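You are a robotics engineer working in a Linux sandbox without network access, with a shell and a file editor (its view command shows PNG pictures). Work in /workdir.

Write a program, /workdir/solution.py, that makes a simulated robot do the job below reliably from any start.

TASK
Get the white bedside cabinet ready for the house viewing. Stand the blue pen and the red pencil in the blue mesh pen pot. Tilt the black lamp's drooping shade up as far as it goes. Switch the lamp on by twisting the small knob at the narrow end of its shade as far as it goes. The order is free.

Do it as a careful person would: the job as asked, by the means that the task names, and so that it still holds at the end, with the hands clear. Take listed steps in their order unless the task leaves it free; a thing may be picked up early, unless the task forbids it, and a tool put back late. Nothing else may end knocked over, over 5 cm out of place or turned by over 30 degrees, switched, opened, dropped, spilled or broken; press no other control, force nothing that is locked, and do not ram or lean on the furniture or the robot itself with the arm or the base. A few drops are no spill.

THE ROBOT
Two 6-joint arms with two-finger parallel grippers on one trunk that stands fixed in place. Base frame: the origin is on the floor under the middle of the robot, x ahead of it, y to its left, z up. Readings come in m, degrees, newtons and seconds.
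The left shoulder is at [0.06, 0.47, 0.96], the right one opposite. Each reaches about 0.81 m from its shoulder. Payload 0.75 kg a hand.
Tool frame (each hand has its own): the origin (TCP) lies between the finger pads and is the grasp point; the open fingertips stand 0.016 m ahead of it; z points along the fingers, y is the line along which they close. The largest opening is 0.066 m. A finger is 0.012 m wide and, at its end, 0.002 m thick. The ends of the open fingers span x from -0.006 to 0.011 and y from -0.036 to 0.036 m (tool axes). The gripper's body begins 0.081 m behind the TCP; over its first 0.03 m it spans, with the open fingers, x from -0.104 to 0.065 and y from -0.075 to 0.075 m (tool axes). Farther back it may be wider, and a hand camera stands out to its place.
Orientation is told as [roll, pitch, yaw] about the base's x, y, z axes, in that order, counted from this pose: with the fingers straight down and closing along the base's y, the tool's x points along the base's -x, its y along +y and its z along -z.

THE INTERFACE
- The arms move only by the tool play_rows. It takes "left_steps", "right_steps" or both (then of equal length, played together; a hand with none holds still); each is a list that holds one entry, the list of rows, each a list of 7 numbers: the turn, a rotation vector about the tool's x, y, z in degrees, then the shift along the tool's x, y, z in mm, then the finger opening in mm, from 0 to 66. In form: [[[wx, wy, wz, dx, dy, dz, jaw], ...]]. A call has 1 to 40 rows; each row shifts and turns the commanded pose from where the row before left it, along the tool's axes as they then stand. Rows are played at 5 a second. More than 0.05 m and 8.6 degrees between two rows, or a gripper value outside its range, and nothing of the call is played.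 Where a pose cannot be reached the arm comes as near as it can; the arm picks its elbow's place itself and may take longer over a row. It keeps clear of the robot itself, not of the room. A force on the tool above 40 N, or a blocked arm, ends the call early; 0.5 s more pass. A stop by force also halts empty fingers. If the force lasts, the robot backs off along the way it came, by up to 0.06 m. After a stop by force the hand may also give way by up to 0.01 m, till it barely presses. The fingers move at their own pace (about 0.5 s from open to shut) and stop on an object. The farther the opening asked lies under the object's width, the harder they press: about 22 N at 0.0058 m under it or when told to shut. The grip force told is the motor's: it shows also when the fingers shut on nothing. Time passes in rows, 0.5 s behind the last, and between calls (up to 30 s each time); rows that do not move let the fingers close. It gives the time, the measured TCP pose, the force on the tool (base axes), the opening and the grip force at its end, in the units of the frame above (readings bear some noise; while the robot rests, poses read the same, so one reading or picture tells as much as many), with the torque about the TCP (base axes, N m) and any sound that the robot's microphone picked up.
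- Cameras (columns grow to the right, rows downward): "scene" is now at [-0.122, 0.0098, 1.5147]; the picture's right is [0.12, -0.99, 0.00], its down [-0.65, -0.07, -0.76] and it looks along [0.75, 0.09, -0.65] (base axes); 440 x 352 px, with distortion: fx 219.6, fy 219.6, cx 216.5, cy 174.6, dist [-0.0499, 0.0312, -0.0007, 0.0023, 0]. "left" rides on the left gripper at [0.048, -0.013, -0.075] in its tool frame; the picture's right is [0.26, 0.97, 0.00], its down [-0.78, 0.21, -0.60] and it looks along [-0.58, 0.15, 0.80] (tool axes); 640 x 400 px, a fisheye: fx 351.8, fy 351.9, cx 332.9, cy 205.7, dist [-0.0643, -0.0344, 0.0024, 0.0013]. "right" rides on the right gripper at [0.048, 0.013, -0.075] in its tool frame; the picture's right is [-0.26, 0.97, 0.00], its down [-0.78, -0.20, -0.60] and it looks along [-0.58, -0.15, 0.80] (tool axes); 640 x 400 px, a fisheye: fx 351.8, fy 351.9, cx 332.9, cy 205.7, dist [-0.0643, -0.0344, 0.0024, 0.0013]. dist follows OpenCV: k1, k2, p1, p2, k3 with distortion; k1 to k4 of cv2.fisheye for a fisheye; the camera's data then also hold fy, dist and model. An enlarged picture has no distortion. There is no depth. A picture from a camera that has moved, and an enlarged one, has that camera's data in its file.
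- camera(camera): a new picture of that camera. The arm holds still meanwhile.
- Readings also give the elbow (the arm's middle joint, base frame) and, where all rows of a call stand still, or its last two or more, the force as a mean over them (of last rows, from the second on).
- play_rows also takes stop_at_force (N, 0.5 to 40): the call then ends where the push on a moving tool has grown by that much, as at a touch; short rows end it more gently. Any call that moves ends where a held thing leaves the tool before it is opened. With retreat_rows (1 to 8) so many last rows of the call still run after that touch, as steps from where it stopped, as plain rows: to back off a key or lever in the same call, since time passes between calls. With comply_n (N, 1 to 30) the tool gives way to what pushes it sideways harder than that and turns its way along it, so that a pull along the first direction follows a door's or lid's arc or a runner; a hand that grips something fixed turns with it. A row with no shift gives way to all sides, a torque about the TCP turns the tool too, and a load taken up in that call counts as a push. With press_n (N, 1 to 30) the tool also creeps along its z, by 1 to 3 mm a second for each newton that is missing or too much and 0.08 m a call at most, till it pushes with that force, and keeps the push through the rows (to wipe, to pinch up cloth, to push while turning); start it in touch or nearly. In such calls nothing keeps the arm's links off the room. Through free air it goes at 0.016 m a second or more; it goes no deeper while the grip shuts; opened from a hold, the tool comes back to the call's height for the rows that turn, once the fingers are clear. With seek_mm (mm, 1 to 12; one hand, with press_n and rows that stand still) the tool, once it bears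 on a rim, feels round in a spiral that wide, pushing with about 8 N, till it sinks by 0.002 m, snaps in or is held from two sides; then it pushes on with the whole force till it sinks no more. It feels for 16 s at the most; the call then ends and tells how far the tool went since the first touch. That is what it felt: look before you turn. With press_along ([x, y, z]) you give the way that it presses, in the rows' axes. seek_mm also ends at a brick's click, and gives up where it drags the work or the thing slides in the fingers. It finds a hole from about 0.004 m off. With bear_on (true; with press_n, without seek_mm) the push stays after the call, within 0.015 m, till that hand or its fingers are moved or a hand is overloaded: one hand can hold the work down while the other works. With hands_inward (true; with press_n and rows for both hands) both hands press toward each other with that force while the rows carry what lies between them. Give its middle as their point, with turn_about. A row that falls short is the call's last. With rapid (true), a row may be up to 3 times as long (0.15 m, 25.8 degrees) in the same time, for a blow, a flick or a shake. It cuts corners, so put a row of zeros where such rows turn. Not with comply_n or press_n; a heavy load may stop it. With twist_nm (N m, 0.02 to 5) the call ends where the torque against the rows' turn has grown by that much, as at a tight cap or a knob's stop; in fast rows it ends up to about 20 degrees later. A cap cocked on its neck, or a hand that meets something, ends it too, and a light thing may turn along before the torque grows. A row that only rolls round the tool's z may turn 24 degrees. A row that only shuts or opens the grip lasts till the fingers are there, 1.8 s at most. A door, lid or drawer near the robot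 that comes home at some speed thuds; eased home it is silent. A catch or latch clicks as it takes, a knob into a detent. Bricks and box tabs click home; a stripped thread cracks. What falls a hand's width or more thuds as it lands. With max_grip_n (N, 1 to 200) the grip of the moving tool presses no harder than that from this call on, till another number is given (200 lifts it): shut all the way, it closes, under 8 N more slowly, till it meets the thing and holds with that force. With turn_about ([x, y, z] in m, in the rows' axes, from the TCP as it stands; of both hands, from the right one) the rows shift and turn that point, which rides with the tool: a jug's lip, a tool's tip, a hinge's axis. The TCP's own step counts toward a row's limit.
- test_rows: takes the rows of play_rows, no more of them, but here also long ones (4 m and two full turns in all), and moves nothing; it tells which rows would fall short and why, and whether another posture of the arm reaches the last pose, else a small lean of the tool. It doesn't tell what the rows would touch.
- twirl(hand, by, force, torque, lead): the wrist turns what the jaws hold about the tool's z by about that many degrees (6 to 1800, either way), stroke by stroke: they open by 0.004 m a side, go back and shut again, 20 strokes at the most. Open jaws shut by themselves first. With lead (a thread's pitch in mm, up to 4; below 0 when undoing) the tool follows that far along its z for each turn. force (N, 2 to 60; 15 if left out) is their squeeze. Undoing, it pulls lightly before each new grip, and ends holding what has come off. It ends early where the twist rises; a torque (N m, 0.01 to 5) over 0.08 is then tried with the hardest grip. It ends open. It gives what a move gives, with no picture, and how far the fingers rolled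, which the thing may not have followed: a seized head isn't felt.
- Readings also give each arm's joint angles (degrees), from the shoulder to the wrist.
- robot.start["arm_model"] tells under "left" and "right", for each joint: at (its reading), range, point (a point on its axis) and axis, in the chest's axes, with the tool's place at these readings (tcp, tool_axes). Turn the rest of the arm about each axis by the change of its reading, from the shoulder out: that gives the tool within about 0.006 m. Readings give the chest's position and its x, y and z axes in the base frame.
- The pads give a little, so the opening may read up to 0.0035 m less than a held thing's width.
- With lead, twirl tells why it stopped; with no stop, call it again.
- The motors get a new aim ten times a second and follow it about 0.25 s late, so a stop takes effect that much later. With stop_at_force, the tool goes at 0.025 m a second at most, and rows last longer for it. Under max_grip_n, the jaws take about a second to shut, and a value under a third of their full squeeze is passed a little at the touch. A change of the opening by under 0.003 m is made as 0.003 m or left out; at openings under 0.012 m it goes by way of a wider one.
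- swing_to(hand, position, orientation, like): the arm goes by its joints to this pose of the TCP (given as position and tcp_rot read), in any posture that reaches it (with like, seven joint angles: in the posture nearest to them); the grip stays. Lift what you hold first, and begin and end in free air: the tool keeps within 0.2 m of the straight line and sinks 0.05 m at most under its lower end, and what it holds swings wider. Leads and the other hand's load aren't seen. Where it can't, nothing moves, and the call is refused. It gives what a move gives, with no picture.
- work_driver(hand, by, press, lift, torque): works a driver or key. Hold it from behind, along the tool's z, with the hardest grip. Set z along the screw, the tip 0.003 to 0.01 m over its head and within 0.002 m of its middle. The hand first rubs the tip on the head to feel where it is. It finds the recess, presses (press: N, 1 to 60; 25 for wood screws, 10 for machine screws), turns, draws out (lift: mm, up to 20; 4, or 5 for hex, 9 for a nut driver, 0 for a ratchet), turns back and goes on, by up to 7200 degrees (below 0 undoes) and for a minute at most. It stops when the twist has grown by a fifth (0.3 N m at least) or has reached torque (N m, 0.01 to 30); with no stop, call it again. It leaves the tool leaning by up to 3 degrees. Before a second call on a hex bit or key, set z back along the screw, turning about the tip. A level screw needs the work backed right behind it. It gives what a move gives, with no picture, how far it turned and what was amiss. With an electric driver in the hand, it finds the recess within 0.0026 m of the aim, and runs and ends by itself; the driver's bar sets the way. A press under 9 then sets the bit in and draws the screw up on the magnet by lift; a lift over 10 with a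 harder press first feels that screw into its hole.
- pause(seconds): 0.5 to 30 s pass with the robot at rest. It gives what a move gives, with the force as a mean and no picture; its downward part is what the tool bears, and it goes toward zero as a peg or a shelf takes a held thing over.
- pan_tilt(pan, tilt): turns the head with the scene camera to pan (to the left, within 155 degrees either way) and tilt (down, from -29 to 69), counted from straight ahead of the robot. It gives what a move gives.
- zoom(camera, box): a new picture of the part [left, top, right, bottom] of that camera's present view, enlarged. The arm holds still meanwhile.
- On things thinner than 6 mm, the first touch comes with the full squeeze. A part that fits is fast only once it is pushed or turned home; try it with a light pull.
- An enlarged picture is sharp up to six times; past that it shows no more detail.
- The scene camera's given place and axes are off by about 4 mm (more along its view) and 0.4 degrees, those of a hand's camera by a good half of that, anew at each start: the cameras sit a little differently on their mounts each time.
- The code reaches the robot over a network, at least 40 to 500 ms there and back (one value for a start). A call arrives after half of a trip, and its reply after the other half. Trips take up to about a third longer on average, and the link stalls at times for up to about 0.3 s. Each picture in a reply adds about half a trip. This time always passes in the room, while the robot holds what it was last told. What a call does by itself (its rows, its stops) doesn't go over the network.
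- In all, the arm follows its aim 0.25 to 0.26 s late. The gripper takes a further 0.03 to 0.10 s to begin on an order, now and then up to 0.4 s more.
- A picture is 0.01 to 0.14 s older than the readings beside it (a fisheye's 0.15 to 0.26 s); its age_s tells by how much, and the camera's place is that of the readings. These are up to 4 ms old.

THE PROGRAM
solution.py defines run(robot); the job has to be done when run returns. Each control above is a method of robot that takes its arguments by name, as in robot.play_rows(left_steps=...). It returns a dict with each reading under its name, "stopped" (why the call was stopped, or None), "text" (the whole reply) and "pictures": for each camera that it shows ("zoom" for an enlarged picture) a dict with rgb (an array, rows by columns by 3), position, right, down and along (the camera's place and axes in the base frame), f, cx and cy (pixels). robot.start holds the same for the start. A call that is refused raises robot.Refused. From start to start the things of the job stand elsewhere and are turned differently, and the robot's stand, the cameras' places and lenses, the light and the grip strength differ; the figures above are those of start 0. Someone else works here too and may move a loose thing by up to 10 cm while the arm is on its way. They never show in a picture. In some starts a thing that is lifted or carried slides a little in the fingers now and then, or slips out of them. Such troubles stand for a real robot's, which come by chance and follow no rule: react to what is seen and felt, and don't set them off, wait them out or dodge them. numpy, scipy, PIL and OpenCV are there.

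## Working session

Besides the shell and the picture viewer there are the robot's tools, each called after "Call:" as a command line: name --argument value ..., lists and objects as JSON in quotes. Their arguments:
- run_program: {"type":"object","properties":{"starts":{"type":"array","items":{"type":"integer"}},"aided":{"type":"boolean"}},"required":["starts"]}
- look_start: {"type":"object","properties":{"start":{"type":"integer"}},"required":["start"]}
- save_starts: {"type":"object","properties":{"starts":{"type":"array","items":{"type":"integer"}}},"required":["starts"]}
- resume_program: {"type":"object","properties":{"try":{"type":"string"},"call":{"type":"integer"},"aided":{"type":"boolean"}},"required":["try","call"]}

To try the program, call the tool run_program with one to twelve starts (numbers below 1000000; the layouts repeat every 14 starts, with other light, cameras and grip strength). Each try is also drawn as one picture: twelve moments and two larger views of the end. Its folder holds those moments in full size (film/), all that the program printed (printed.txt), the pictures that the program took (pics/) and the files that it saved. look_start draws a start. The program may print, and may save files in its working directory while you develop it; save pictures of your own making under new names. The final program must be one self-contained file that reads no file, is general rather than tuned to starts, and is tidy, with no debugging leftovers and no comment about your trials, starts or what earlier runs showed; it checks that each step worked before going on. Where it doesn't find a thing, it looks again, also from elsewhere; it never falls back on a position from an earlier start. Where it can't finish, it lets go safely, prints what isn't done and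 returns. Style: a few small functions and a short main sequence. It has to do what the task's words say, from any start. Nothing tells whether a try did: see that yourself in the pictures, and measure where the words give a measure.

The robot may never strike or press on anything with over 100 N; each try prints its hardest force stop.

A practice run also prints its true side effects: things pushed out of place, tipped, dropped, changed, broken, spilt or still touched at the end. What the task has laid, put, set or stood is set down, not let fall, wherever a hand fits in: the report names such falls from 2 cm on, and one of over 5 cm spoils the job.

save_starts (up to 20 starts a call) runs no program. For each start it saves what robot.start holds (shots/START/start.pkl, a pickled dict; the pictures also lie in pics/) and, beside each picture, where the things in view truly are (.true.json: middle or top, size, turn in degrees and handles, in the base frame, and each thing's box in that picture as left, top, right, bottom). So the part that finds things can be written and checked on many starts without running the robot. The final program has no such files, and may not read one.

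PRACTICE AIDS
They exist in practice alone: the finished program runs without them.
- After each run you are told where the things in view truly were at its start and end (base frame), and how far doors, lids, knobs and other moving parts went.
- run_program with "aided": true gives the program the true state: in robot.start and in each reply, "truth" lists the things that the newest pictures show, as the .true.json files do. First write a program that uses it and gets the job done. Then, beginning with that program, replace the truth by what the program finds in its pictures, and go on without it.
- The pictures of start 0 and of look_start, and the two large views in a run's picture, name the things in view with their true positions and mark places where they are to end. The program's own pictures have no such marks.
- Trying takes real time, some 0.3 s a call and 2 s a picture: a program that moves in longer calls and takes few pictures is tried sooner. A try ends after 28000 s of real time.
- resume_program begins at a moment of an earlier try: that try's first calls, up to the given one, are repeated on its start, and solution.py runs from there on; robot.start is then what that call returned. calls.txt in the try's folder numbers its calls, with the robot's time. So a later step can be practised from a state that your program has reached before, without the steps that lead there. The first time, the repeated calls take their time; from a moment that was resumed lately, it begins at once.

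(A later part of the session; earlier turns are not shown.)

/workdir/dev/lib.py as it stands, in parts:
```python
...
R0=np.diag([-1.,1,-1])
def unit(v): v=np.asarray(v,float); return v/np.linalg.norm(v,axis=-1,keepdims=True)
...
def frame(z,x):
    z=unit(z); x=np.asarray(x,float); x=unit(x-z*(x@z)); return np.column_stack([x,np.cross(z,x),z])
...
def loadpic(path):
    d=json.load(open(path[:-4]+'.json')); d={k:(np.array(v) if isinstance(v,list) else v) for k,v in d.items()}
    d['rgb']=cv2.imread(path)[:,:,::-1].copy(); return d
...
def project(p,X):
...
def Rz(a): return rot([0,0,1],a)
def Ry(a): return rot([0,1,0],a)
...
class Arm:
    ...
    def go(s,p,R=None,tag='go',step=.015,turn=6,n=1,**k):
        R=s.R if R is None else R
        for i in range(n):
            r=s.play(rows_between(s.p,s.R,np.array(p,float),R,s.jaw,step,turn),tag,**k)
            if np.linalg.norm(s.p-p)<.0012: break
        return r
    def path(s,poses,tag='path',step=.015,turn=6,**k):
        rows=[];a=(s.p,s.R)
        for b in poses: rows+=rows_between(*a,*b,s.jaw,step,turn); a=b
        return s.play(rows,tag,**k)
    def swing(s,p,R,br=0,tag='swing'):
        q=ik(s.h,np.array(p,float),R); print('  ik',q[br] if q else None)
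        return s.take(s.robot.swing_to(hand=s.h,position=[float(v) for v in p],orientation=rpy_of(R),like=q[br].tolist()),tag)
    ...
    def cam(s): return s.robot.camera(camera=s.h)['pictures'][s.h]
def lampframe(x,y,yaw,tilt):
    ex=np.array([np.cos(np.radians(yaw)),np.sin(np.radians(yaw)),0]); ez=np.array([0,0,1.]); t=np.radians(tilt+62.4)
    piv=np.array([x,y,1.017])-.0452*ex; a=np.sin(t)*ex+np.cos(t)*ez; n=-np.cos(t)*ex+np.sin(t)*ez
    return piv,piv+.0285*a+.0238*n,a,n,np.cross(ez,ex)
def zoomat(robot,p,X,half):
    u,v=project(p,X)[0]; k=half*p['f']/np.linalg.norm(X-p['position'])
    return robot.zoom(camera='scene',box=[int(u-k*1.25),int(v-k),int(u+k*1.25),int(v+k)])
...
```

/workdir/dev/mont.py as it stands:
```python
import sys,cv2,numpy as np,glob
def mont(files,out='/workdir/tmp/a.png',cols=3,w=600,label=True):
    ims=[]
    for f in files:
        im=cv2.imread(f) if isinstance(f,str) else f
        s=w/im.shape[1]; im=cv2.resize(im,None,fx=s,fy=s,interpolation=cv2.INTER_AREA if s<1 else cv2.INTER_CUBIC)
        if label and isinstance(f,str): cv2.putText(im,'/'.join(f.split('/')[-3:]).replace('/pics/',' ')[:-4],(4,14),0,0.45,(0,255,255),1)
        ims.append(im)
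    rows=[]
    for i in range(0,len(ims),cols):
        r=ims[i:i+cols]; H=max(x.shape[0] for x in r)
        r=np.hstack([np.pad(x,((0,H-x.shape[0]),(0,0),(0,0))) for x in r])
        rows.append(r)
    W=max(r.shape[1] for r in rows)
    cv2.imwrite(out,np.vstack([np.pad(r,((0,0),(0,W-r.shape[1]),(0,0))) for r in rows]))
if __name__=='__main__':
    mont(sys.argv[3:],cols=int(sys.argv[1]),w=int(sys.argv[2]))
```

View /workdir/tmp/a.png

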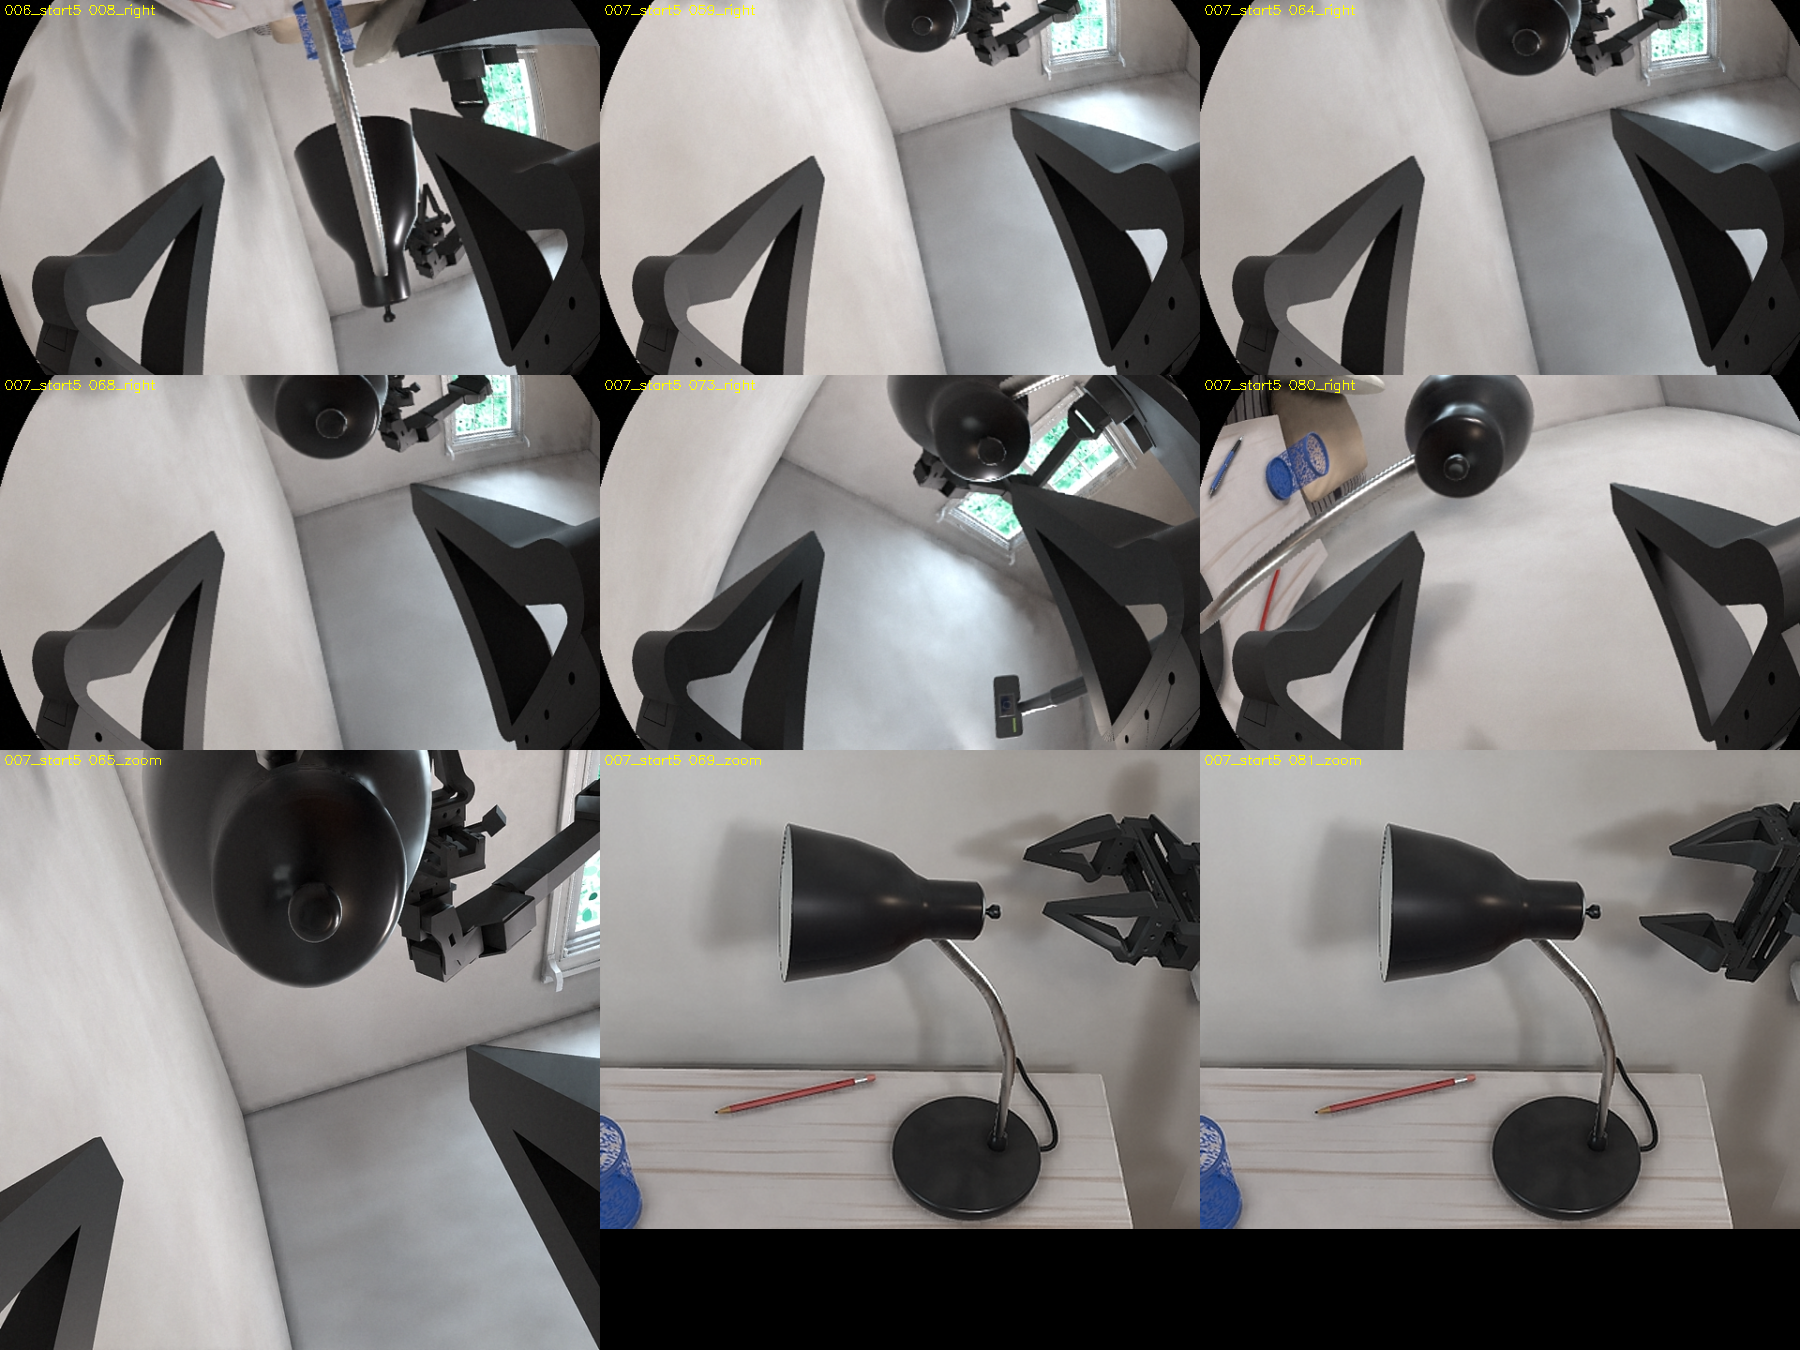

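```bash
cd /workdir/dev; cat > fit.py <<'EOF'
from lib import *
from scipy.ndimage import map_coordinates
from collections import namedtuple
EZ=np.array([0,0,1.])
SHADE=[(-153,40),(-153,57),(-72,41),(-45,22),(-3,22),(0,18),(1,2.4),(9,2.4),(10,5.2),(15,5.2),(17,3),(17,0)]
BASE=[(0,0),(0,70),(8,74),(18,74),(26,20),(26,0)]
NECK=[(33,50),(35,100),(34,140),(24,189),(8,226),(-13,257),(-39,289)]
def lathe(profile,step=4):
    P=np.array(profile,float); d=np.diff(P,axis=0); slope=np.unwrap(np.arctan2(-d[:,0]*0-d[:,1],d[:,0]))
    out=[]
    for i,a in enumerate(slope):
        n=max(1,int(np.linalg.norm(d[i])/step))
        out+=[(*(P[i]+d[i]*(k+.5)/n),a) for k in range(n)]
        if i+1<len(slope): out+=[(*P[i+1],b) for b in np.arange(a,slope[i+1],.07)]
    s,r,a=np.array(out).T[:,:,None]; phi=np.linspace(0,2*np.pi,90,endpoint=False)
    pts=np.stack([r*np.cos(phi),r*np.sin(phi),s+0*phi],-1).reshape(-1,3)/1000
    nrm=np.stack([np.cos(a)*np.cos(phi),np.cos(a)*np.sin(phi),np.sin(a)+0*phi],-1).reshape(-1,3)
    return pts,nrm
Lamp=namedtuple('Lamp','foot R tilt')
PIVOT=np.array([-.0452,0,.297]); CAP=np.array([-.0238,0,.0285])
def shade_frame(l):
    S=l.R@Ry(l.tilt); return l.foot+l.R@PIVOT+S@CAP,S
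def skin(l,parts):
    out=[]
    if 's' in parts:
        cap,S=shade_frame(l); p,n=lathe(SHADE); out.append((cap+p@S.T,n@S.T,1))
    if 'b' in parts:
        p,n=lathe(BASE); out.append((l.foot+p@l.R.T,n@l.R.T,0))
    if 'n' in parts:
        N=np.array([(x,0,z) for x,z in NECK],float)
        for a,b in zip(N,N[1:]):
            p,n=lathe([(0,5.3),(np.linalg.norm(b-a),5.3)]); F=l.R@frame(b-a,[0,1,0])
            out.append((l.foot+l.R@a/1000+p@F.T,n@F.T,2))
    return np.vstack([o[0] for o in out]),np.vstack([o[1] for o in out]),np.concatenate([np.full(len(o[0]),o[2]) for o in out])
def outline(l,pic,parts,spacing=.004):
    p,n,k=skin(l,parts); m=np.abs((unit(p-pic['position'])*n).sum(1))
    i=np.argsort(m); i=i[m[i]<.04]
    i=i[np.unique(np.round((p[i]+.003*n[i])/spacing),axis=0,return_index=True)[1]]
    return p[i],n[i],k[i]
def moved(l,x,c):
    Q=Rot.from_rotvec(np.radians(x[3:6])).as_matrix()
    return Lamp(c+Q@(l.foot-c)+x[:3],Q@l.R,l.tilt+x[6])
def fit(pic,l0,sig,c,parts='sb',w0=.008,rounds=14,seed=0,dbg=False):
    rng=np.random.default_rng(seed); sig=np.array(sig,float)
    g=np.log(cv2.GaussianBlur(pic['rgb'].astype(np.float32).mean(2),(0,0),.8)+20)
    mean,cov=np.zeros(7),np.diag(sig**2)*1.5
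    for j,w in enumerate(np.geomspace(w0,.0006,rounds)):
        p,n,k=outline(moved(l0,mean,c),pic,parts,max(.004,w))
        xs=rng.multivariate_normal(mean,cov,4000 if j==0 else 500)
        Q0=Rot.from_rotvec(np.radians(mean[3:6]))
        piv=l0.foot+l0.R@PIVOT
        ww=np.where(k==2,min(w,.004),w)[:,None]
        P=Q0.inv().apply(np.vstack([p-ww*n,p+w*n])-mean[:3]-c)+c; K=np.tile(k,2)
        T=Rot.from_rotvec(np.outer(np.radians(xs[:,6]-mean[6]),l0.R[:,1])).as_matrix()
        X=np.where((K==1)[None,:,None],(P-piv)@T.transpose(0,2,1)+piv,P)
        X=(X-c)@Rot.from_rotvec(np.radians(xs[:,3:6])).as_matrix().transpose(0,2,1)+c+xs[:,None,:3]
        uv=project(pic,X.reshape(-1,3))
        v=map_coordinates(g,uv.T[::-1],order=1,cval=np.nan).reshape(len(xs),2,-1)
        d=np.nan_to_num(v[:,1]-v[:,0]); d=np.where(k==2,np.abs(d)*2,d)
        sc=np.clip(d/.7,0,1).mean(1)
        tot=sc-.004*((xs/sig)**2).sum(1)
        b=np.argsort(-tot)[:50]
        mean,cov=xs[b].mean(0),np.cov(xs[b].T)*1.7+np.diag(sig**2)*1e-4
        if dbg: print(round(w*1000,1),len(p),sc[b].mean().round(3),mean)
    return moved(l0,mean,c),sc[b].mean(),mean
def overlay(pic,ls,parts='sbn',sc=1):
    im=cv2.resize(pic['rgb'][:,:,::-1].copy(),None,fx=sc,fy=sc,interpolation=cv2.INTER_CUBIC)
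    for l,col in zip(ls,[(0,255,0),(0,0,255)]):
        for u,v in project(pic,outline(l,pic,parts)[0]):
            if abs(u)<3000 and abs(v)<3000: cv2.circle(im,(int((u+.5)*sc),int((v+.5)*sc)),1,col,-1)
    return im
def truelamp(x,y,yaw,t): return Lamp(np.array([x,y,.72]),Rz(yaw),t+62.4)
EOF
cat > t4.py <<'EOF'
from fit import *; from mont import mont; import time
ims=[]
for f,T in (('005_start5/pics/003_zoom',(.46,-.095,-82,-28)),('006_start5/pics/030_zoom',(.472,-.09,-80,4.3)),('007_start5/pics/069_zoom',(.474,-.089,-83,34.9))):
    p=loadpic('../runs/'+f+'.png'); l0=truelamp(T[0]+.01,T[1]-.01,T[2]+12,T[3]-10); t=time.time()
    l,s,x=fit(p,l0,[.015,.015,.004,.3,.3,15,15],l0.foot); print(f,s,l.foot,Rot.from_matrix(l.R).as_euler('xyz',degrees=True),l.tilt-62.4,'cap err',shade_frame(l)[0]-shade_frame(truelamp(*T))[0],time.time()-t)
    ims.append(overlay(p,[l],sc=2))
for f,T,parts in (('006_start5/pics/005_right',(.46,-.095,-82,-28),'sn'),('006_start5/pics/008_right',(.46,-.095,-82,-28),'sn'),('006_start5/pics/012_right',(.46,-.095,-82,-28),'sn'),('007_start5/pics/064_right',(.474,-.089,-83,34.9),'s'),('007_start5/pics/068_right',(.474,-.089,-83,34.9),'s'),('007_start5/pics/080_right',(.474,-.089,-83,34.9),'sn')):
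    p=loadpic('../runs/'+f+'.png'); l0=truelamp(*T); t=time.time()
    for seed in range(3):
        l,s,x=fit(p,l0,[.008]*3+[3]*3+[.5],p['position'],parts,seed=seed); g=np.array([.034,0,.14])
        print(f,round(s,3),x,'cap',shade_frame(l)[0]-shade_frame(l0)[0],'neck',l.foot+l.R@g-l0.foot-l0.R@g)
    ims.append(overlay(p,[l,l0]))
mont(ims,cols=3,w=640)
EOF
python3 t4.py
```

```text
005_start5/pics/003_zoom 0.4036473 [ 0.4614 -0.0987  0.7133] [ -0.3988   0.1155 -84.3934] -29.60841720215091 cap err [ 0.0057 -0.0028 -0.0067] 0.8947629928588867
006_start5/pics/030_zoom 0.30526203 [ 0.4759 -0.0932  0.711 ] [ -0.5413   0.2751 -81.9372] 2.599138262099025 cap err [ 0.008  -0.0032 -0.0084] 0.7912530899047852
007_start5/pics/069_zoom 0.4381362 [ 0.4752 -0.0957  0.713 ] [ -0.0092   1.0328 -86.9265] 30.66118424932578 cap err [ 0.0024 -0.0108 -0.0045] 1.185497522354126
006_start5/pics/005_right 0.566 [-0.0127  0.0101  0.0043 -6.3025 -1.6237 -0.1657 -0.1253] cap [-0.0163  0.0275 -0.0261] neck [-0.0112  0.0066 -0.0155]
006_start5/pics/005_right 0.56 [-0.0133  0.0105  0.0039 -6.236  -1.6701 -0.3165 -0.0932] cap [-0.0163  0.0278 -0.0263] neck [-0.0113  0.0071 -0.0158]
006_start5/pics/005_right 0.559 [-0.013   0.0106  0.0038 -6.2075 -1.6371 -0.2448 -0.0597] cap [-0.0164  0.0277 -0.0262] neck [-0.0113  0.0072 -0.0158]
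006_start5/pics/008_right 0.602 [-0.0128  0.0076  0.0039 -6.2502 -1.7904  0.0219 -0.0684] cap [-0.0185  0.0271 -0.0215] neck [-0.0125  0.0065 -0.011 ]
006_start5/pics/008_right 0.595 [-0.0129  0.0077  0.0036 -6.1845 -1.8186 -0.0175 -0.0644] cap [-0.0185  0.0271 -0.0216] neck [-0.0126  0.0066 -0.0111]
006_start5/pics/008_right 0.603 [-0.013   0.0078  0.003  -6.0485 -1.8127 -0.0512 -0.197 ] cap [-0.0185  0.0269 -0.0216] neck [-0.0126  0.0068 -0.0114]
006_start5/pics/012_right 0.637 [-0.0127  0.0067  0.0024 -5.8429 -1.7835  0.3535 -0.1575] cap [-0.02    0.0269 -0.0166] neck [-0.0135  0.0076 -0.0067]
006_start5/pics/012_right 0.631 [-0.0128  0.0066  0.0027 -5.9283 -1.837   0.2602 -0.001 ] cap [-0.02    0.027  -0.0166] neck [-0.0135  0.0075 -0.0066]
006_start5/pics/012_right 0.636 [-0.0127  0.0066  0.0024 -5.8544 -1.7408  0.3674 -0.2067] cap [-0.0199  0.0269 -0.0166] neck [-0.0136  0.0075 -0.0067]
007_start5/pics/064_right 0.199 [-0.0121  0.0085 -0.0128 -2.3737 -1.3177 -0.5235  0.066 ] cap [-0.0122  0.0109 -0.0182] neck [-0.0087  0.0035 -0.0159]
007_start5/pics/064_right 0.179 [-0.0128  0.0101 -0.0142 -1.9243 -0.9894 -0.5466 -0.0598] cap [-0.0126  0.0121 -0.0185] neck [-0.01    0.0061 -0.0167]
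007_start5/pics/064_right 0.189 [-0.0128  0.0081 -0.0121 -2.6332 -0.406  -0.4351  0.0226] cap [-0.0122  0.0108 -0.0181] neck [-0.0114  0.0027 -0.0157]
007_start5/pics/068_right 0.184 [-0.0133  0.0044 -0.0123 -2.4586  0.7607 -0.4081  0.0747] cap [-0.0118  0.0068 -0.0173] neck [-0.0145 -0.0008 -0.0151]
007_start5/pics/068_right 0.183 [-0.0173  0.0126 -0.0111 -3.1279 -0.7039 -1.9256  0.0945] cap [-0.014   0.0155 -0.0175] neck [-0.0136  0.0058 -0.0145]
007_start5/pics/068_right 0.185 [-0.0169  0.0139 -0.0111 -2.9541 -0.9897 -1.9619  0.0259] cap [-0.0139  0.0167 -0.0171] neck [-0.0127  0.0075 -0.0142]
007_start5/pics/080_right 0.329 [-0.0101  0.0047 -0.01   -5.3003  1.7033 -0.1056 -0.0272] cap [-0.0099  0.0045 -0.024 ] neck [-0.0152 -0.0117 -0.0189]
007_start5/pics/080_right 0.328 [-0.01    0.0044 -0.0102 -5.2212  1.7082 -0.0643 -0.0547] cap [-0.0099  0.0043 -0.0239] neck [-0.0151 -0.0117 -0.019 ]
007_start5/pics/080_right 0.326 [-0.0104  0.0053 -0.0095 -5.4216  1.626  -0.2016 -0.0775] cap [-0.01    0.0051 -0.0237] neck [-0.0151 -0.0115 -0.0186]
```

View /workdir/tmp/a.png

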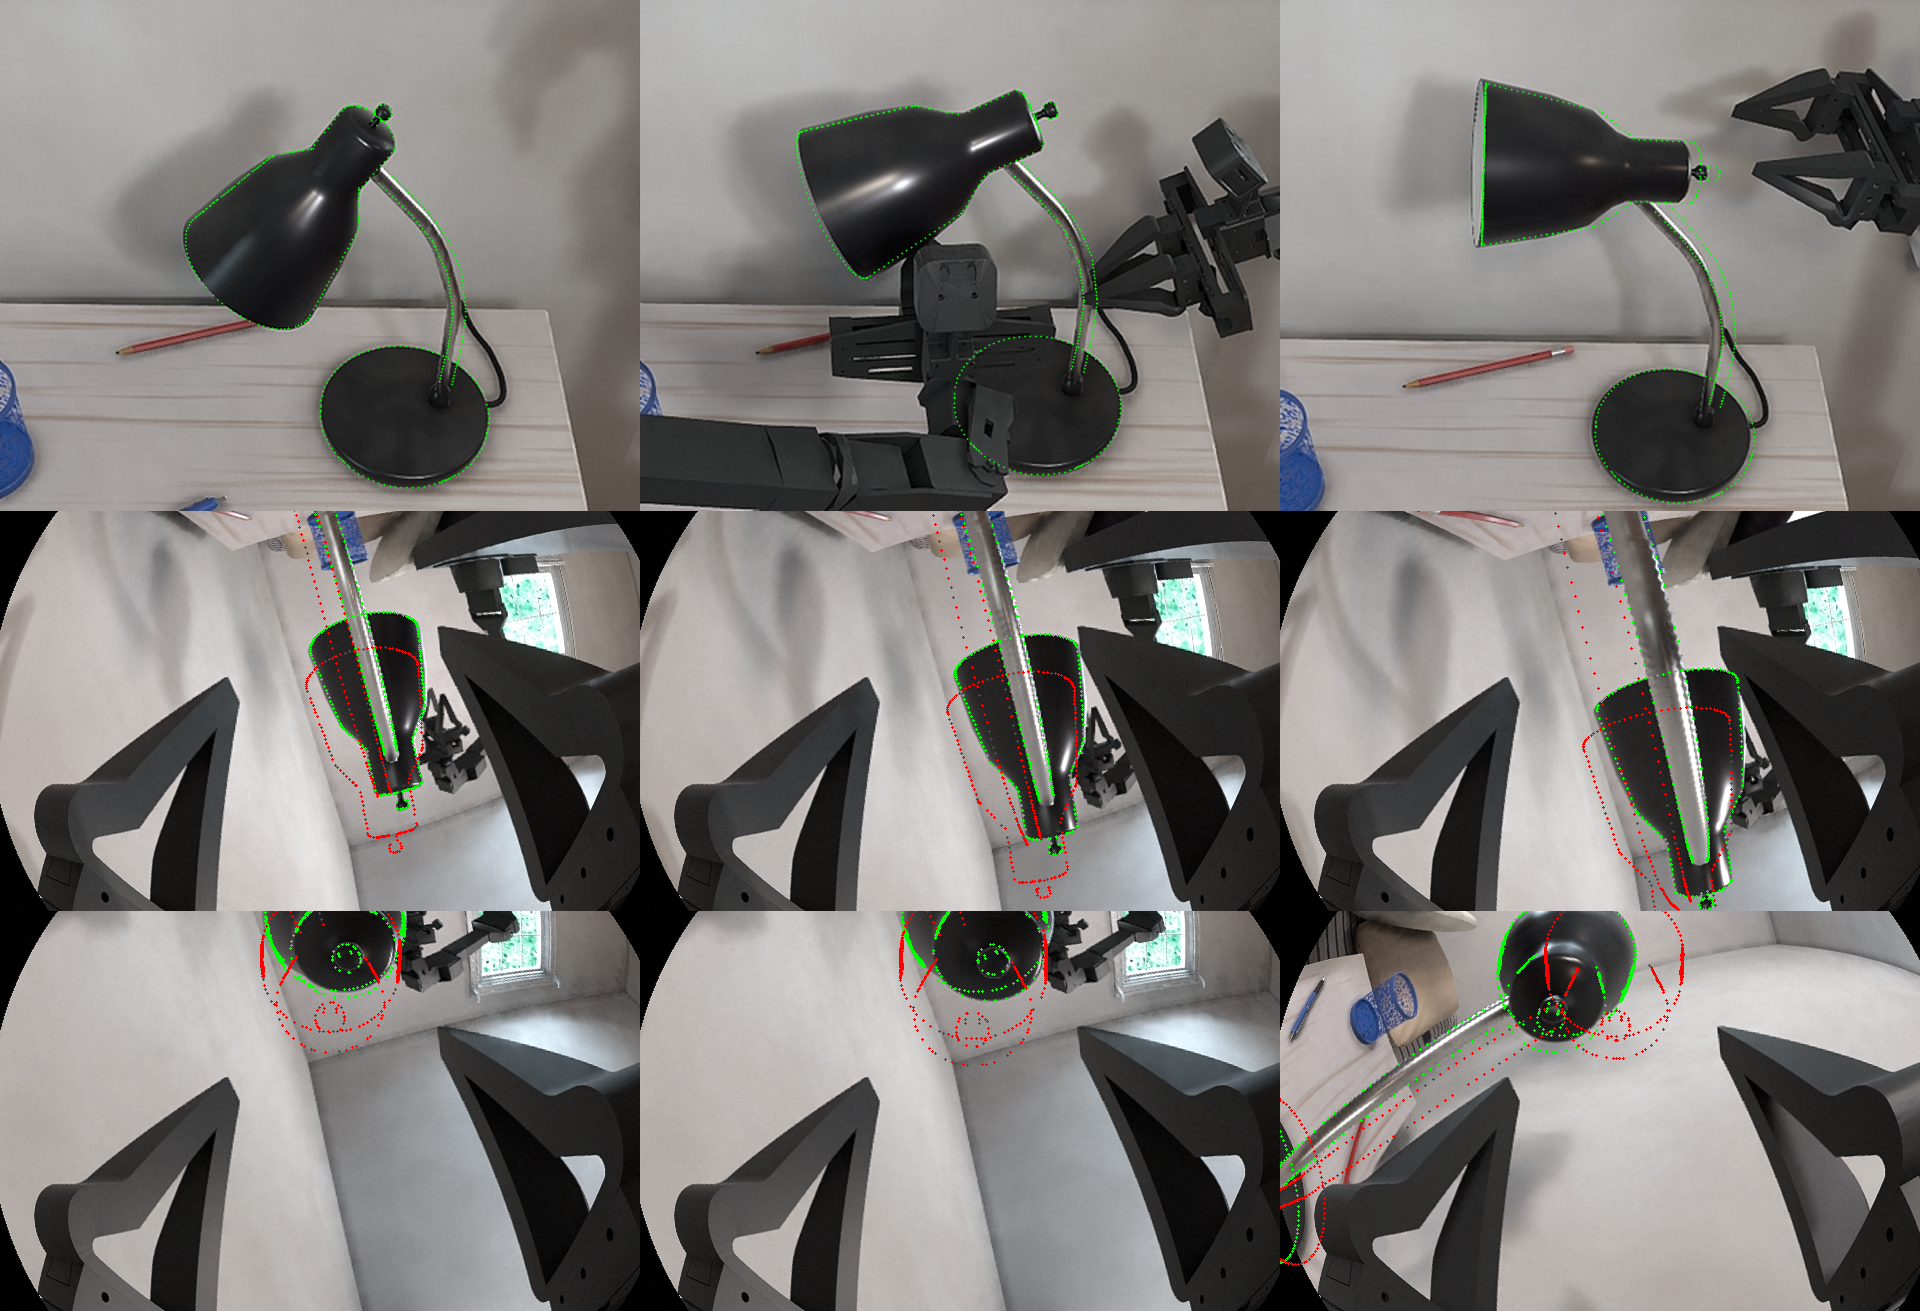

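```bash
cd /workdir; cat > solution.py <<'EOF'
import sys; sys.path.insert(0,'/workdir/dev')
from lib import *
def run(robot):
    sc=loadpic('/workdir/runs/006_start5/pics/000_scene.png')
    r=robot.pause(seconds=.5); robot.start.update(r)
    L,A=Arm(robot,'left'),Arm(robot,'right')
    L.go([.33,.2,1.0]); L.swing([0.1,0.72,1.05],R0)
    lamp=(.474,-.089,-83)
    piv,cap,a,n,h=lampframe(*lamp,35)
    A.go([.44,-.28,.95])
    zoomat(robot,sc,cap-.07*a,.085)
    zoomat(robot,sc,np.array([.474,-.089,.76]),.11)
    zoomat(robot,sc,np.array([.474,-.05,.92]),.2)
    R=frame(-a,-n)
    A.swing(cap+.17*a-.03*n-.03*h,R,1)
    for da,dn in ((.10,.08),(.06,.08),(.06,.05),(.07,.03),(.045,.02)):
        A.go(cap+da*a-dn*n,R,n=2); A.cam(); robot.zoom(camera='right',box=[180,0,520,340])
EOF
```

```text
(no output)
```

Call:
resume_program --try "006_start5" --call 40 --aided true

```text
start 5: the program ran to its end; ended at 117 s after 28 calls; force stops 11, the hardest at 69 N; side effects: white pillow is still touched; picture: runs/008_start5/film.png
truly, at the start (base frame, m): pen middle [0.34, 0.121, 0.725], turned 119.0 degrees; pen pot middle [0.408, 0.267, 0.769], turned 179.0 degrees; pencil middle [0.557, 0.085, 0.724], turned 108.0 degrees; lamp shade middle [0.447, -0.001, 0.986], turned to -28.0 degrees (shut -30.0, open 35.0); lamp switch middle [0.454, -0.053, 1.063], turned to -0.0 degrees (shut 0.0, open 90.0); desk lamp middle [0.46, -0.095, 0.871], turned -82.0 degrees
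truly, at the end (base frame, m): pen middle [0.34, 0.121, 0.725], turned 119.0 degrees; pen pot middle [0.408, 0.267, 0.769], turned 179.0 degrees; pencil middle [0.557, 0.085, 0.724], turned 108.0 degrees; lamp shade middle [0.463, 0.006, 1.047], turned to 34.9 degrees (shut -30.0, open 35.0); lamp switch middle [0.474, -0.085, 1.036], turned to 0.0 degrees (shut 0.0, open 90.0); pillow middle [0.091, 0.86, 0.677]; chest-side window middle [0.666, -0.745, 1.165], slid to -0.0 (shut 0.0, open 0.5); desk lamp middle [0.474, -0.089, 0.871], turned -83.0 degrees
truly, parts that move: lamp shade turns from -30 (shut) to 35 (open) degrees: -28 at the start, -28 to 34.9 on the way, 34.9 at the end; lamp switch turns from 0 (shut) to 90 (open) degrees: -0 at the start, -0 to -0 on the way, 0 at the end; chest-side window slides from 0 (shut) to 500 (open) mm: -0 at the start, -0 to -0 on the way, -0 at the end
pen 0.0649 0.1 q [-5.6, 24.9, 0.0, 105.9, -64.0, -77.8, 31.8] stopped in row 8 (right hand): the force on the tool passed its limit at 40 N (the readings are from after the stop); the commanded pose is now the measured one
go t 95.5 [0.5691, -0.3455, 1.0467] [-136.3, -72.6, -164.7] F [0.3, -5.5, -0.3] M [0.14, -0.19, 0.07] open 0.0649 0.0 q [-6.3, 26.9, 0.0, 104.1, -65.1, -81.3, 32.2] stopped in row 8 (right hand): the force on the tool passed its limit at 40 N (the readings are from after the stop); the commanded pose is now the measured one
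go t 99.6 [0.5684, -0.3466, 1.047] [-138.8, -73.2, -160.7] F [0.7, -2.8, 0.2] M [0.1, -0.04, 0.1] open 0.0653 0.0 q [-6.7, 27.4, 0.0, 103.2, -66.3, -82.4, 34.1] stopped in row 8 (right hand): the force on the tool passed its limit at 40 N (the readings are from after the stop); the commanded pose is now the measured one
go t 102.1 [0.5682, -0.3479, 1.047] [-140.7, -73.3, -157.6] F [3.7, -5.5, -1.9] M [0.12, -0.13, 0.16] open 0.0649 0.0 q [-7.0, 28.1, 0.0, 102.2, -67.2, -83.6, 35.4] stopped in row 8 (right hand): the force on the tool passed its limit at 40 N (the readings are from after the stop); the commanded pose is now the measured one
go t 106.0 [0.5676, -0.349, 1.0475] [-142.9, -74.6, -153.9] F [0.3, -4.5, -0.8] M [0.11, -0.09, 0.18] open 0.0653 0.1 q [-7.4, 28.3, 0.0, 101.2, -68.8, -84.0, 37.9] stopped in row 8 (right hand): the force on the tool passed its limit at 40 N (the readings are from after the stop); the commanded pose is now the measured one
go t 108.6 [0.5677, -0.35, 1.0473] [-144.6, -74.8, -151.3] F [4.9, -6.5, -1.2] M [0.13, -0.13, 0.17] open 0.0649 0.1 q [-7.6, 28.7, 0.0, 100.4, -69.5, -84.7, 39.0] stopped in row 8 (right hand): the force on the tool passed its limit at 40 N (the readings are from after the stop); the commanded pose is now the measured one
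go t 112.7 [0.5675, -0.35, 1.0477] [-147.0, -75.3, -149.0] F [-2.4, -3.2, -1.3] M [0.05, 0.07, -0.14] open 0.0649 0.0 q [-7.6, 28.6, 0.0, 100.6, -69.4, -84.6, 39.8] stopped in row 8 (right hand): the force on the tool passed its limit at 40 N (the readings are from after the stop); the commanded pose is now the measured one
go t 115.0 [0.5676, -0.3499, 1.0478] [-147.4, -75.3, -148.6] F [-2.3, -3.8, 0.3] M [0.04, 0.1, -0.14] open 0.0649 0.0 q [-7.6, 28.6, 0.0, 100.6, -69.4, -84.6, 39.9] stopped in row 8 (right hand): the force on the tool passed its limit at 40 N (the readings are from after the stop); the commanded pose is now the measured one
```

```bash
cd /workdir; head -9 runs/008_start5/printed.txt | cut -c1-330
```

```text
go t 71.4 [0.3282, 0.1986, 1.0015] [95.4, -88.3, -87.3] F [1.1, -13.2, -7.8] M [0.06, -0.2, 0.35] open 0.0 0.0 q [76.8, 12.9, 0.0, 129.6, -94.1, 87.0, 140.9] 
  ik [-80.9097 -20.0524   0.     112.4283  -0.      87.6241 -80.9097]
swing t 75.7 [0.1001, 0.7193, 1.0393] [-2.0, 0.8, 0.0] F [0.7, 0.8, -10.1] M [0.4, 0.04, -0.02] open 0.0 0.1 q [-80.5, -18.6, 0.0, 113.3, -0.5, 87.4, -80.6] 
go t 78.0 [0.4425, -0.2811, 0.952] [1.3, -67.6, 96.7] F [16.1, 1.7, -6.0] M [-0.14, -0.23, -0.36] open 0.066 0.0 q [0.8, 23.0, 0.0, 105.0, 67.9, 81.7, -127.3] 
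  ik [  4.123   34.2466   0.     101.4715 -86.8625 -97.2938  44.668 ]
swing t 83.9 [0.5875, -0.3297, 1.057] [-91.5, -67.2, 120.7] F [-12.9, -5.6, -0.9] M [0.15, -0.26, -0.9] open 0.0646 0.0 q [6.9, 12.0, 0.0, 116.3, -33.3, -44.0, 2.7] stopped (right hand): the force on the tool passed its limit at 69 N (the readings are from after the stop); the commanded pose is now the measured one
go t 86.5 [0.5759, -0.3357, 1.0535] [-106.9, -74.2, 152.2] F [-1.4, -7.5, -2.0] M [0.24, -0.34, -0.14] open 0.0646 0.1 q [-1.3, 17.3, 0.0, 112.3, -56.1, -61.8, 24.8] stopped in row 8 (right hand): the force on the tool passed its limit at 40 N (the readings are from after the stop); the commanded pose is now the measured one
go t 89.0 [0.571, -0.3414, 1.0489] [-125.9, -74.9, 179.9] F [2.8, -7.1, -1.8] M [0.27, -0.3, 0.02] open 0.0646 0.1 q [-4.8, 22.8, 0.0, 107.7, -62.7, -73.7, 30.7] stopped in row 8 (right hand): the force on the tool passed its limit at 40 N (the readings are from after the stop); the commanded pose is now the measured one
go t 93.0 [0.57, -0.3434, 1.048] [-132.7, -74.0, -170.6] F [1.1, -5.1, -0.7] M [0.16, -0.31, 0.08] open 0.0649 0.1 q [-5.6, 24.9, 0.0, 105.9, -64.0, -77.8, 31.8] stopped in row 8 (right hand): the force on the tool passed its limit at 40 N (the readings are from after the stop); the commanded pose is now the measured one
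```

View /workdir/runs/008_start5/film.png

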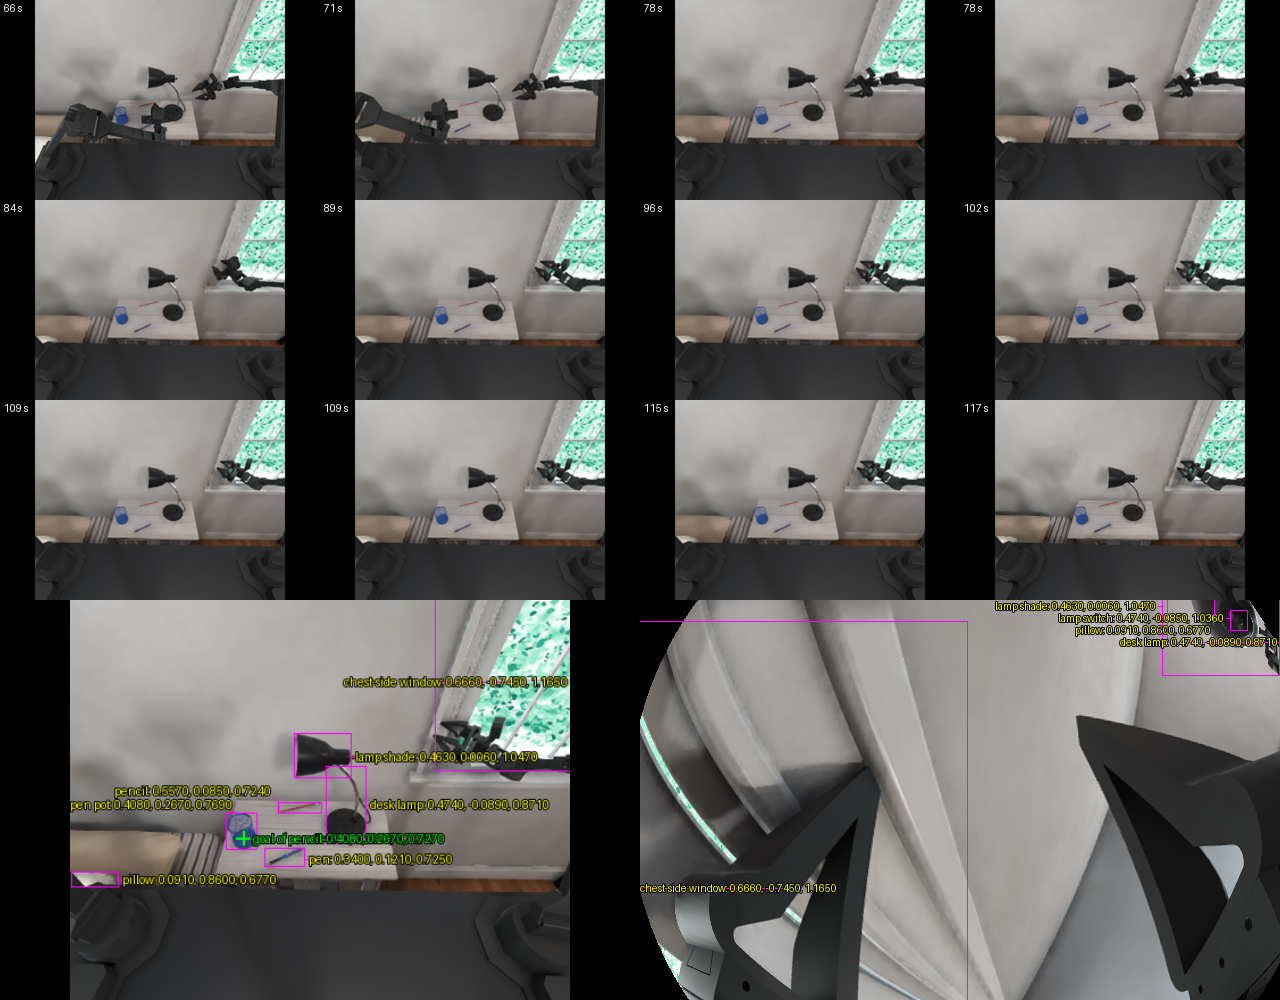

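```bash
cd /workdir; cat > solution.py <<'EOF'
import sys; sys.path.insert(0,'/workdir/dev')
from lib import *
def run(robot):
    sc=loadpic('/workdir/runs/006_start5/pics/000_scene.png')
    r=robot.pause(seconds=.5); robot.start.update(r)
    L,A=Arm(robot,'left'),Arm(robot,'right')
    L.go([.33,.2,1.0]); L.swing([0.25,0.45,1.0],R0)
    lamp=(.474,-.089,-83)
    piv,cap,a,n,h=lampframe(*lamp,35)
    A.go([.44,-.28,.95])
    zoomat(robot,sc,cap-.07*a,.085)
    zoomat(robot,sc,np.array([.474,-.089,.76]),.11)
    zoomat(robot,sc,np.array([.474,-.05,.92]),.2)
    zoomat(robot,sc,np.array([.6,-.35,.9]),.2)
    x=unit(-n-.5*h); R=frame(-a,x)
    for da,dn in ((.11,.09),(.07,.09),(.07,.06),(.07,.035),(.045,.035)):
        A.go(cap+da*a+dn*x-.012*h-.015*n,R,n=2); A.cam(); robot.zoom(camera='right',box=[180,0,520,340])
EOF
```

```text
(no output)
```

Call:
resume_program --try "006_start5" --call 40 --aided true

```text
start 5: the program ran to its end; ended at 102 s after 28 calls; force stops 0; side effects: none; picture: runs/009_start5/film.png
truly, at the start (base frame, m): pen middle [0.34, 0.121, 0.725], turned 119.0 degrees; pen pot middle [0.408, 0.267, 0.769], turned 179.0 degrees; pencil middle [0.557, 0.085, 0.724], turned 108.0 degrees; lamp shade middle [0.447, -0.001, 0.986], turned to -28.0 degrees (shut -30.0, open 35.0); lamp switch middle [0.454, -0.053, 1.063], turned to -0.0 degrees (shut 0.0, open 90.0); desk lamp middle [0.46, -0.095, 0.871], turned -82.0 degrees
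truly, at the end (base frame, m): pen middle [0.34, 0.121, 0.725], turned 119.0 degrees; pen pot middle [0.408, 0.267, 0.769], turned 179.0 degrees; pencil middle [0.557, 0.085, 0.724], turned 108.0 degrees; lamp shade middle [0.463, 0.006, 1.047], turned to 34.9 degrees (shut -30.0, open 35.0); lamp switch middle [0.474, -0.085, 1.036], turned to 0.0 degrees (shut 0.0, open 90.0); desk lamp middle [0.474, -0.089, 0.871], turned -83.0 degrees
truly, parts that move: lamp shade turns from -30 (shut) to 35 (open) degrees: -28 at the start, -28 to 34.9 on the way, 34.9 at the end; lamp switch turns from 0 (shut) to 90 (open) degrees: -0 at the start, -0 to -0 on the way, 0 at the end
go t 71.4 [0.3282, 0.1986, 1.0015] [95.4, -88.3, -87.3] F [1.1, -13.2, -7.8] M [0.06, -0.2, 0.35] open 0.0 0.0 q [76.8, 12.9, 0.0, 129.6, -94.1, 87.0, 140.9] 
  ik [  6.009  -31.4059   0.     130.4875  -0.      80.9185   6.009 ]
swing t 74.4 [0.2504, 0.45, 0.9966] [0.5, 1.3, 0.1] F [10.4, -2.8, 4.0] M [0.14, 0.28, -0.03] open 0.0 0.1 q [6.4, -30.2, 0.0, 130.4, -0.3, 81.2, 6.4] 
go t 76.8 [0.4419, -0.2818, 0.9518] [1.3, -67.6, 96.7] F [15.6, 1.4, -6.9] M [-0.14, -0.18, -0.39] open 0.066 0.1 q [0.8, 22.9, 0.0, 105.2, 67.8, 81.8, -127.4] 
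go t 82.3 [0.433, -0.1777, 0.9423] [105.0, -64.6, -6.6] F [1.1, -0.3, 4.4] M [-0.47, -0.08, -0.19] open 0.066 0.0 q [13.5, 37.5, 0.0, 106.1, 99.0, 91.2, -119.2] 
go t 83.5 [0.4299, -0.1778, 0.9258] [106.0, -61.6, -7.2] F [-10.8, -2.8, 7.8] M [-0.47, -0.06, -0.18] open 0.066 0.0 q [13.6, 40.4, 0.0, 106.0, 99.6, 92.6, -119.3] 
go t 86.8 [0.4254, -0.1393, 0.9302] [106.9, -61.9, -8.0] F [-10.3, -4.4, 3.1] M [0.26, -0.07, 0.3] open 0.066 0.2 q [19.1, 40.6, 0.0, 104.5, 104.4, 89.6, -119.0] 
go t 87.9 [0.4275, -0.1378, 0.9303] [106.0, -62.1, -7.3] F [-8.4, -3.5, 0.7] M [0.41, -0.04, 0.15] open 0.066 0.0 q [19.1, 40.6, 0.0, 104.0, 104.1, 89.1, -118.5] 
go t 91.1 [0.4403, -0.139, 0.9493] [104.9, -61.3, -6.3] F [-3.5, -1.5, -9.1] M [0.39, -0.02, 0.19] open 0.066 0.1 q [18.4, 39.0, 0.0, 101.5, 103.4, 88.2, -113.6] 
go t 92.3 [0.4408, -0.1402, 0.9579] [105.4, -62.4, -6.6] F [-1.5, 0.8, -8.9] M [-0.35, -0.02, -0.32] open 0.066 0.2 q [18.2, 37.8, 0.0, 101.4, 102.9, 88.2, -113.4] 
go t 95.2 [0.4512, -0.1417, 0.9812] [106.8, -62.6, -7.9] F [-2.5, -0.3, -7.4] M [0.29, -0.02, 0.33] open 0.066 0.0 q [17.6, 36.0, 0.0, 99.2, 102.8, 88.1, -109.7] 
go t 96.3 [0.4531, -0.1425, 0.9828] [106.9, -62.6, -8.1] F [-2.3, -1.1, -8.5] M [0.26, 0.01, 0.2] open 0.066 0.1 q [17.4, 36.0, 0.0, 98.8, 102.8, 88.1, -109.4] 
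go t 99.3 [0.45, -0.1199, 0.9864] [105.2, -62.6, -6.3] F [-2.2, -1.5, -8.1] M [0.18, -0.08, 0.38] open 0.066 0.1 q [20.3, 35.9, 0.0, 97.4, 104.0, 85.4, -108.1] 
go t 100.5 [0.4499, -0.1157, 0.9879] [105.8, -62.5, -7.2] F [-3.9, -2.8, -6.6] M [0.18, -0.03, 0.41] open 0.066 0.1 q [20.8, 35.9, 0.0, 97.3, 104.8, 85.0, -108.1]
```

```bash
cd /workdir; ls runs/009_start5/pics/*.png | tail -n 14;  python3 dev/mont.py 5 380 $(ls runs/009_start5/pics/*.png | tail -n 14)
```

```text
runs/009_start5/pics/059_zoom.png
runs/009_start5/pics/060_zoom.png
runs/009_start5/pics/061_zoom.png
runs/009_start5/pics/062_zoom.png
runs/009_start5/pics/066_right.png
runs/009_start5/pics/067_zoom.png
runs/009_start5/pics/071_right.png
runs/009_start5/pics/072_zoom.png
runs/009_start5/pics/075_right.png
runs/009_start5/pics/076_zoom.png
runs/009_start5/pics/080_right.png
runs/009_start5/pics/081_zoom.png
runs/009_start5/pics/085_right.png
runs/009_start5/pics/086_zoom.png
```

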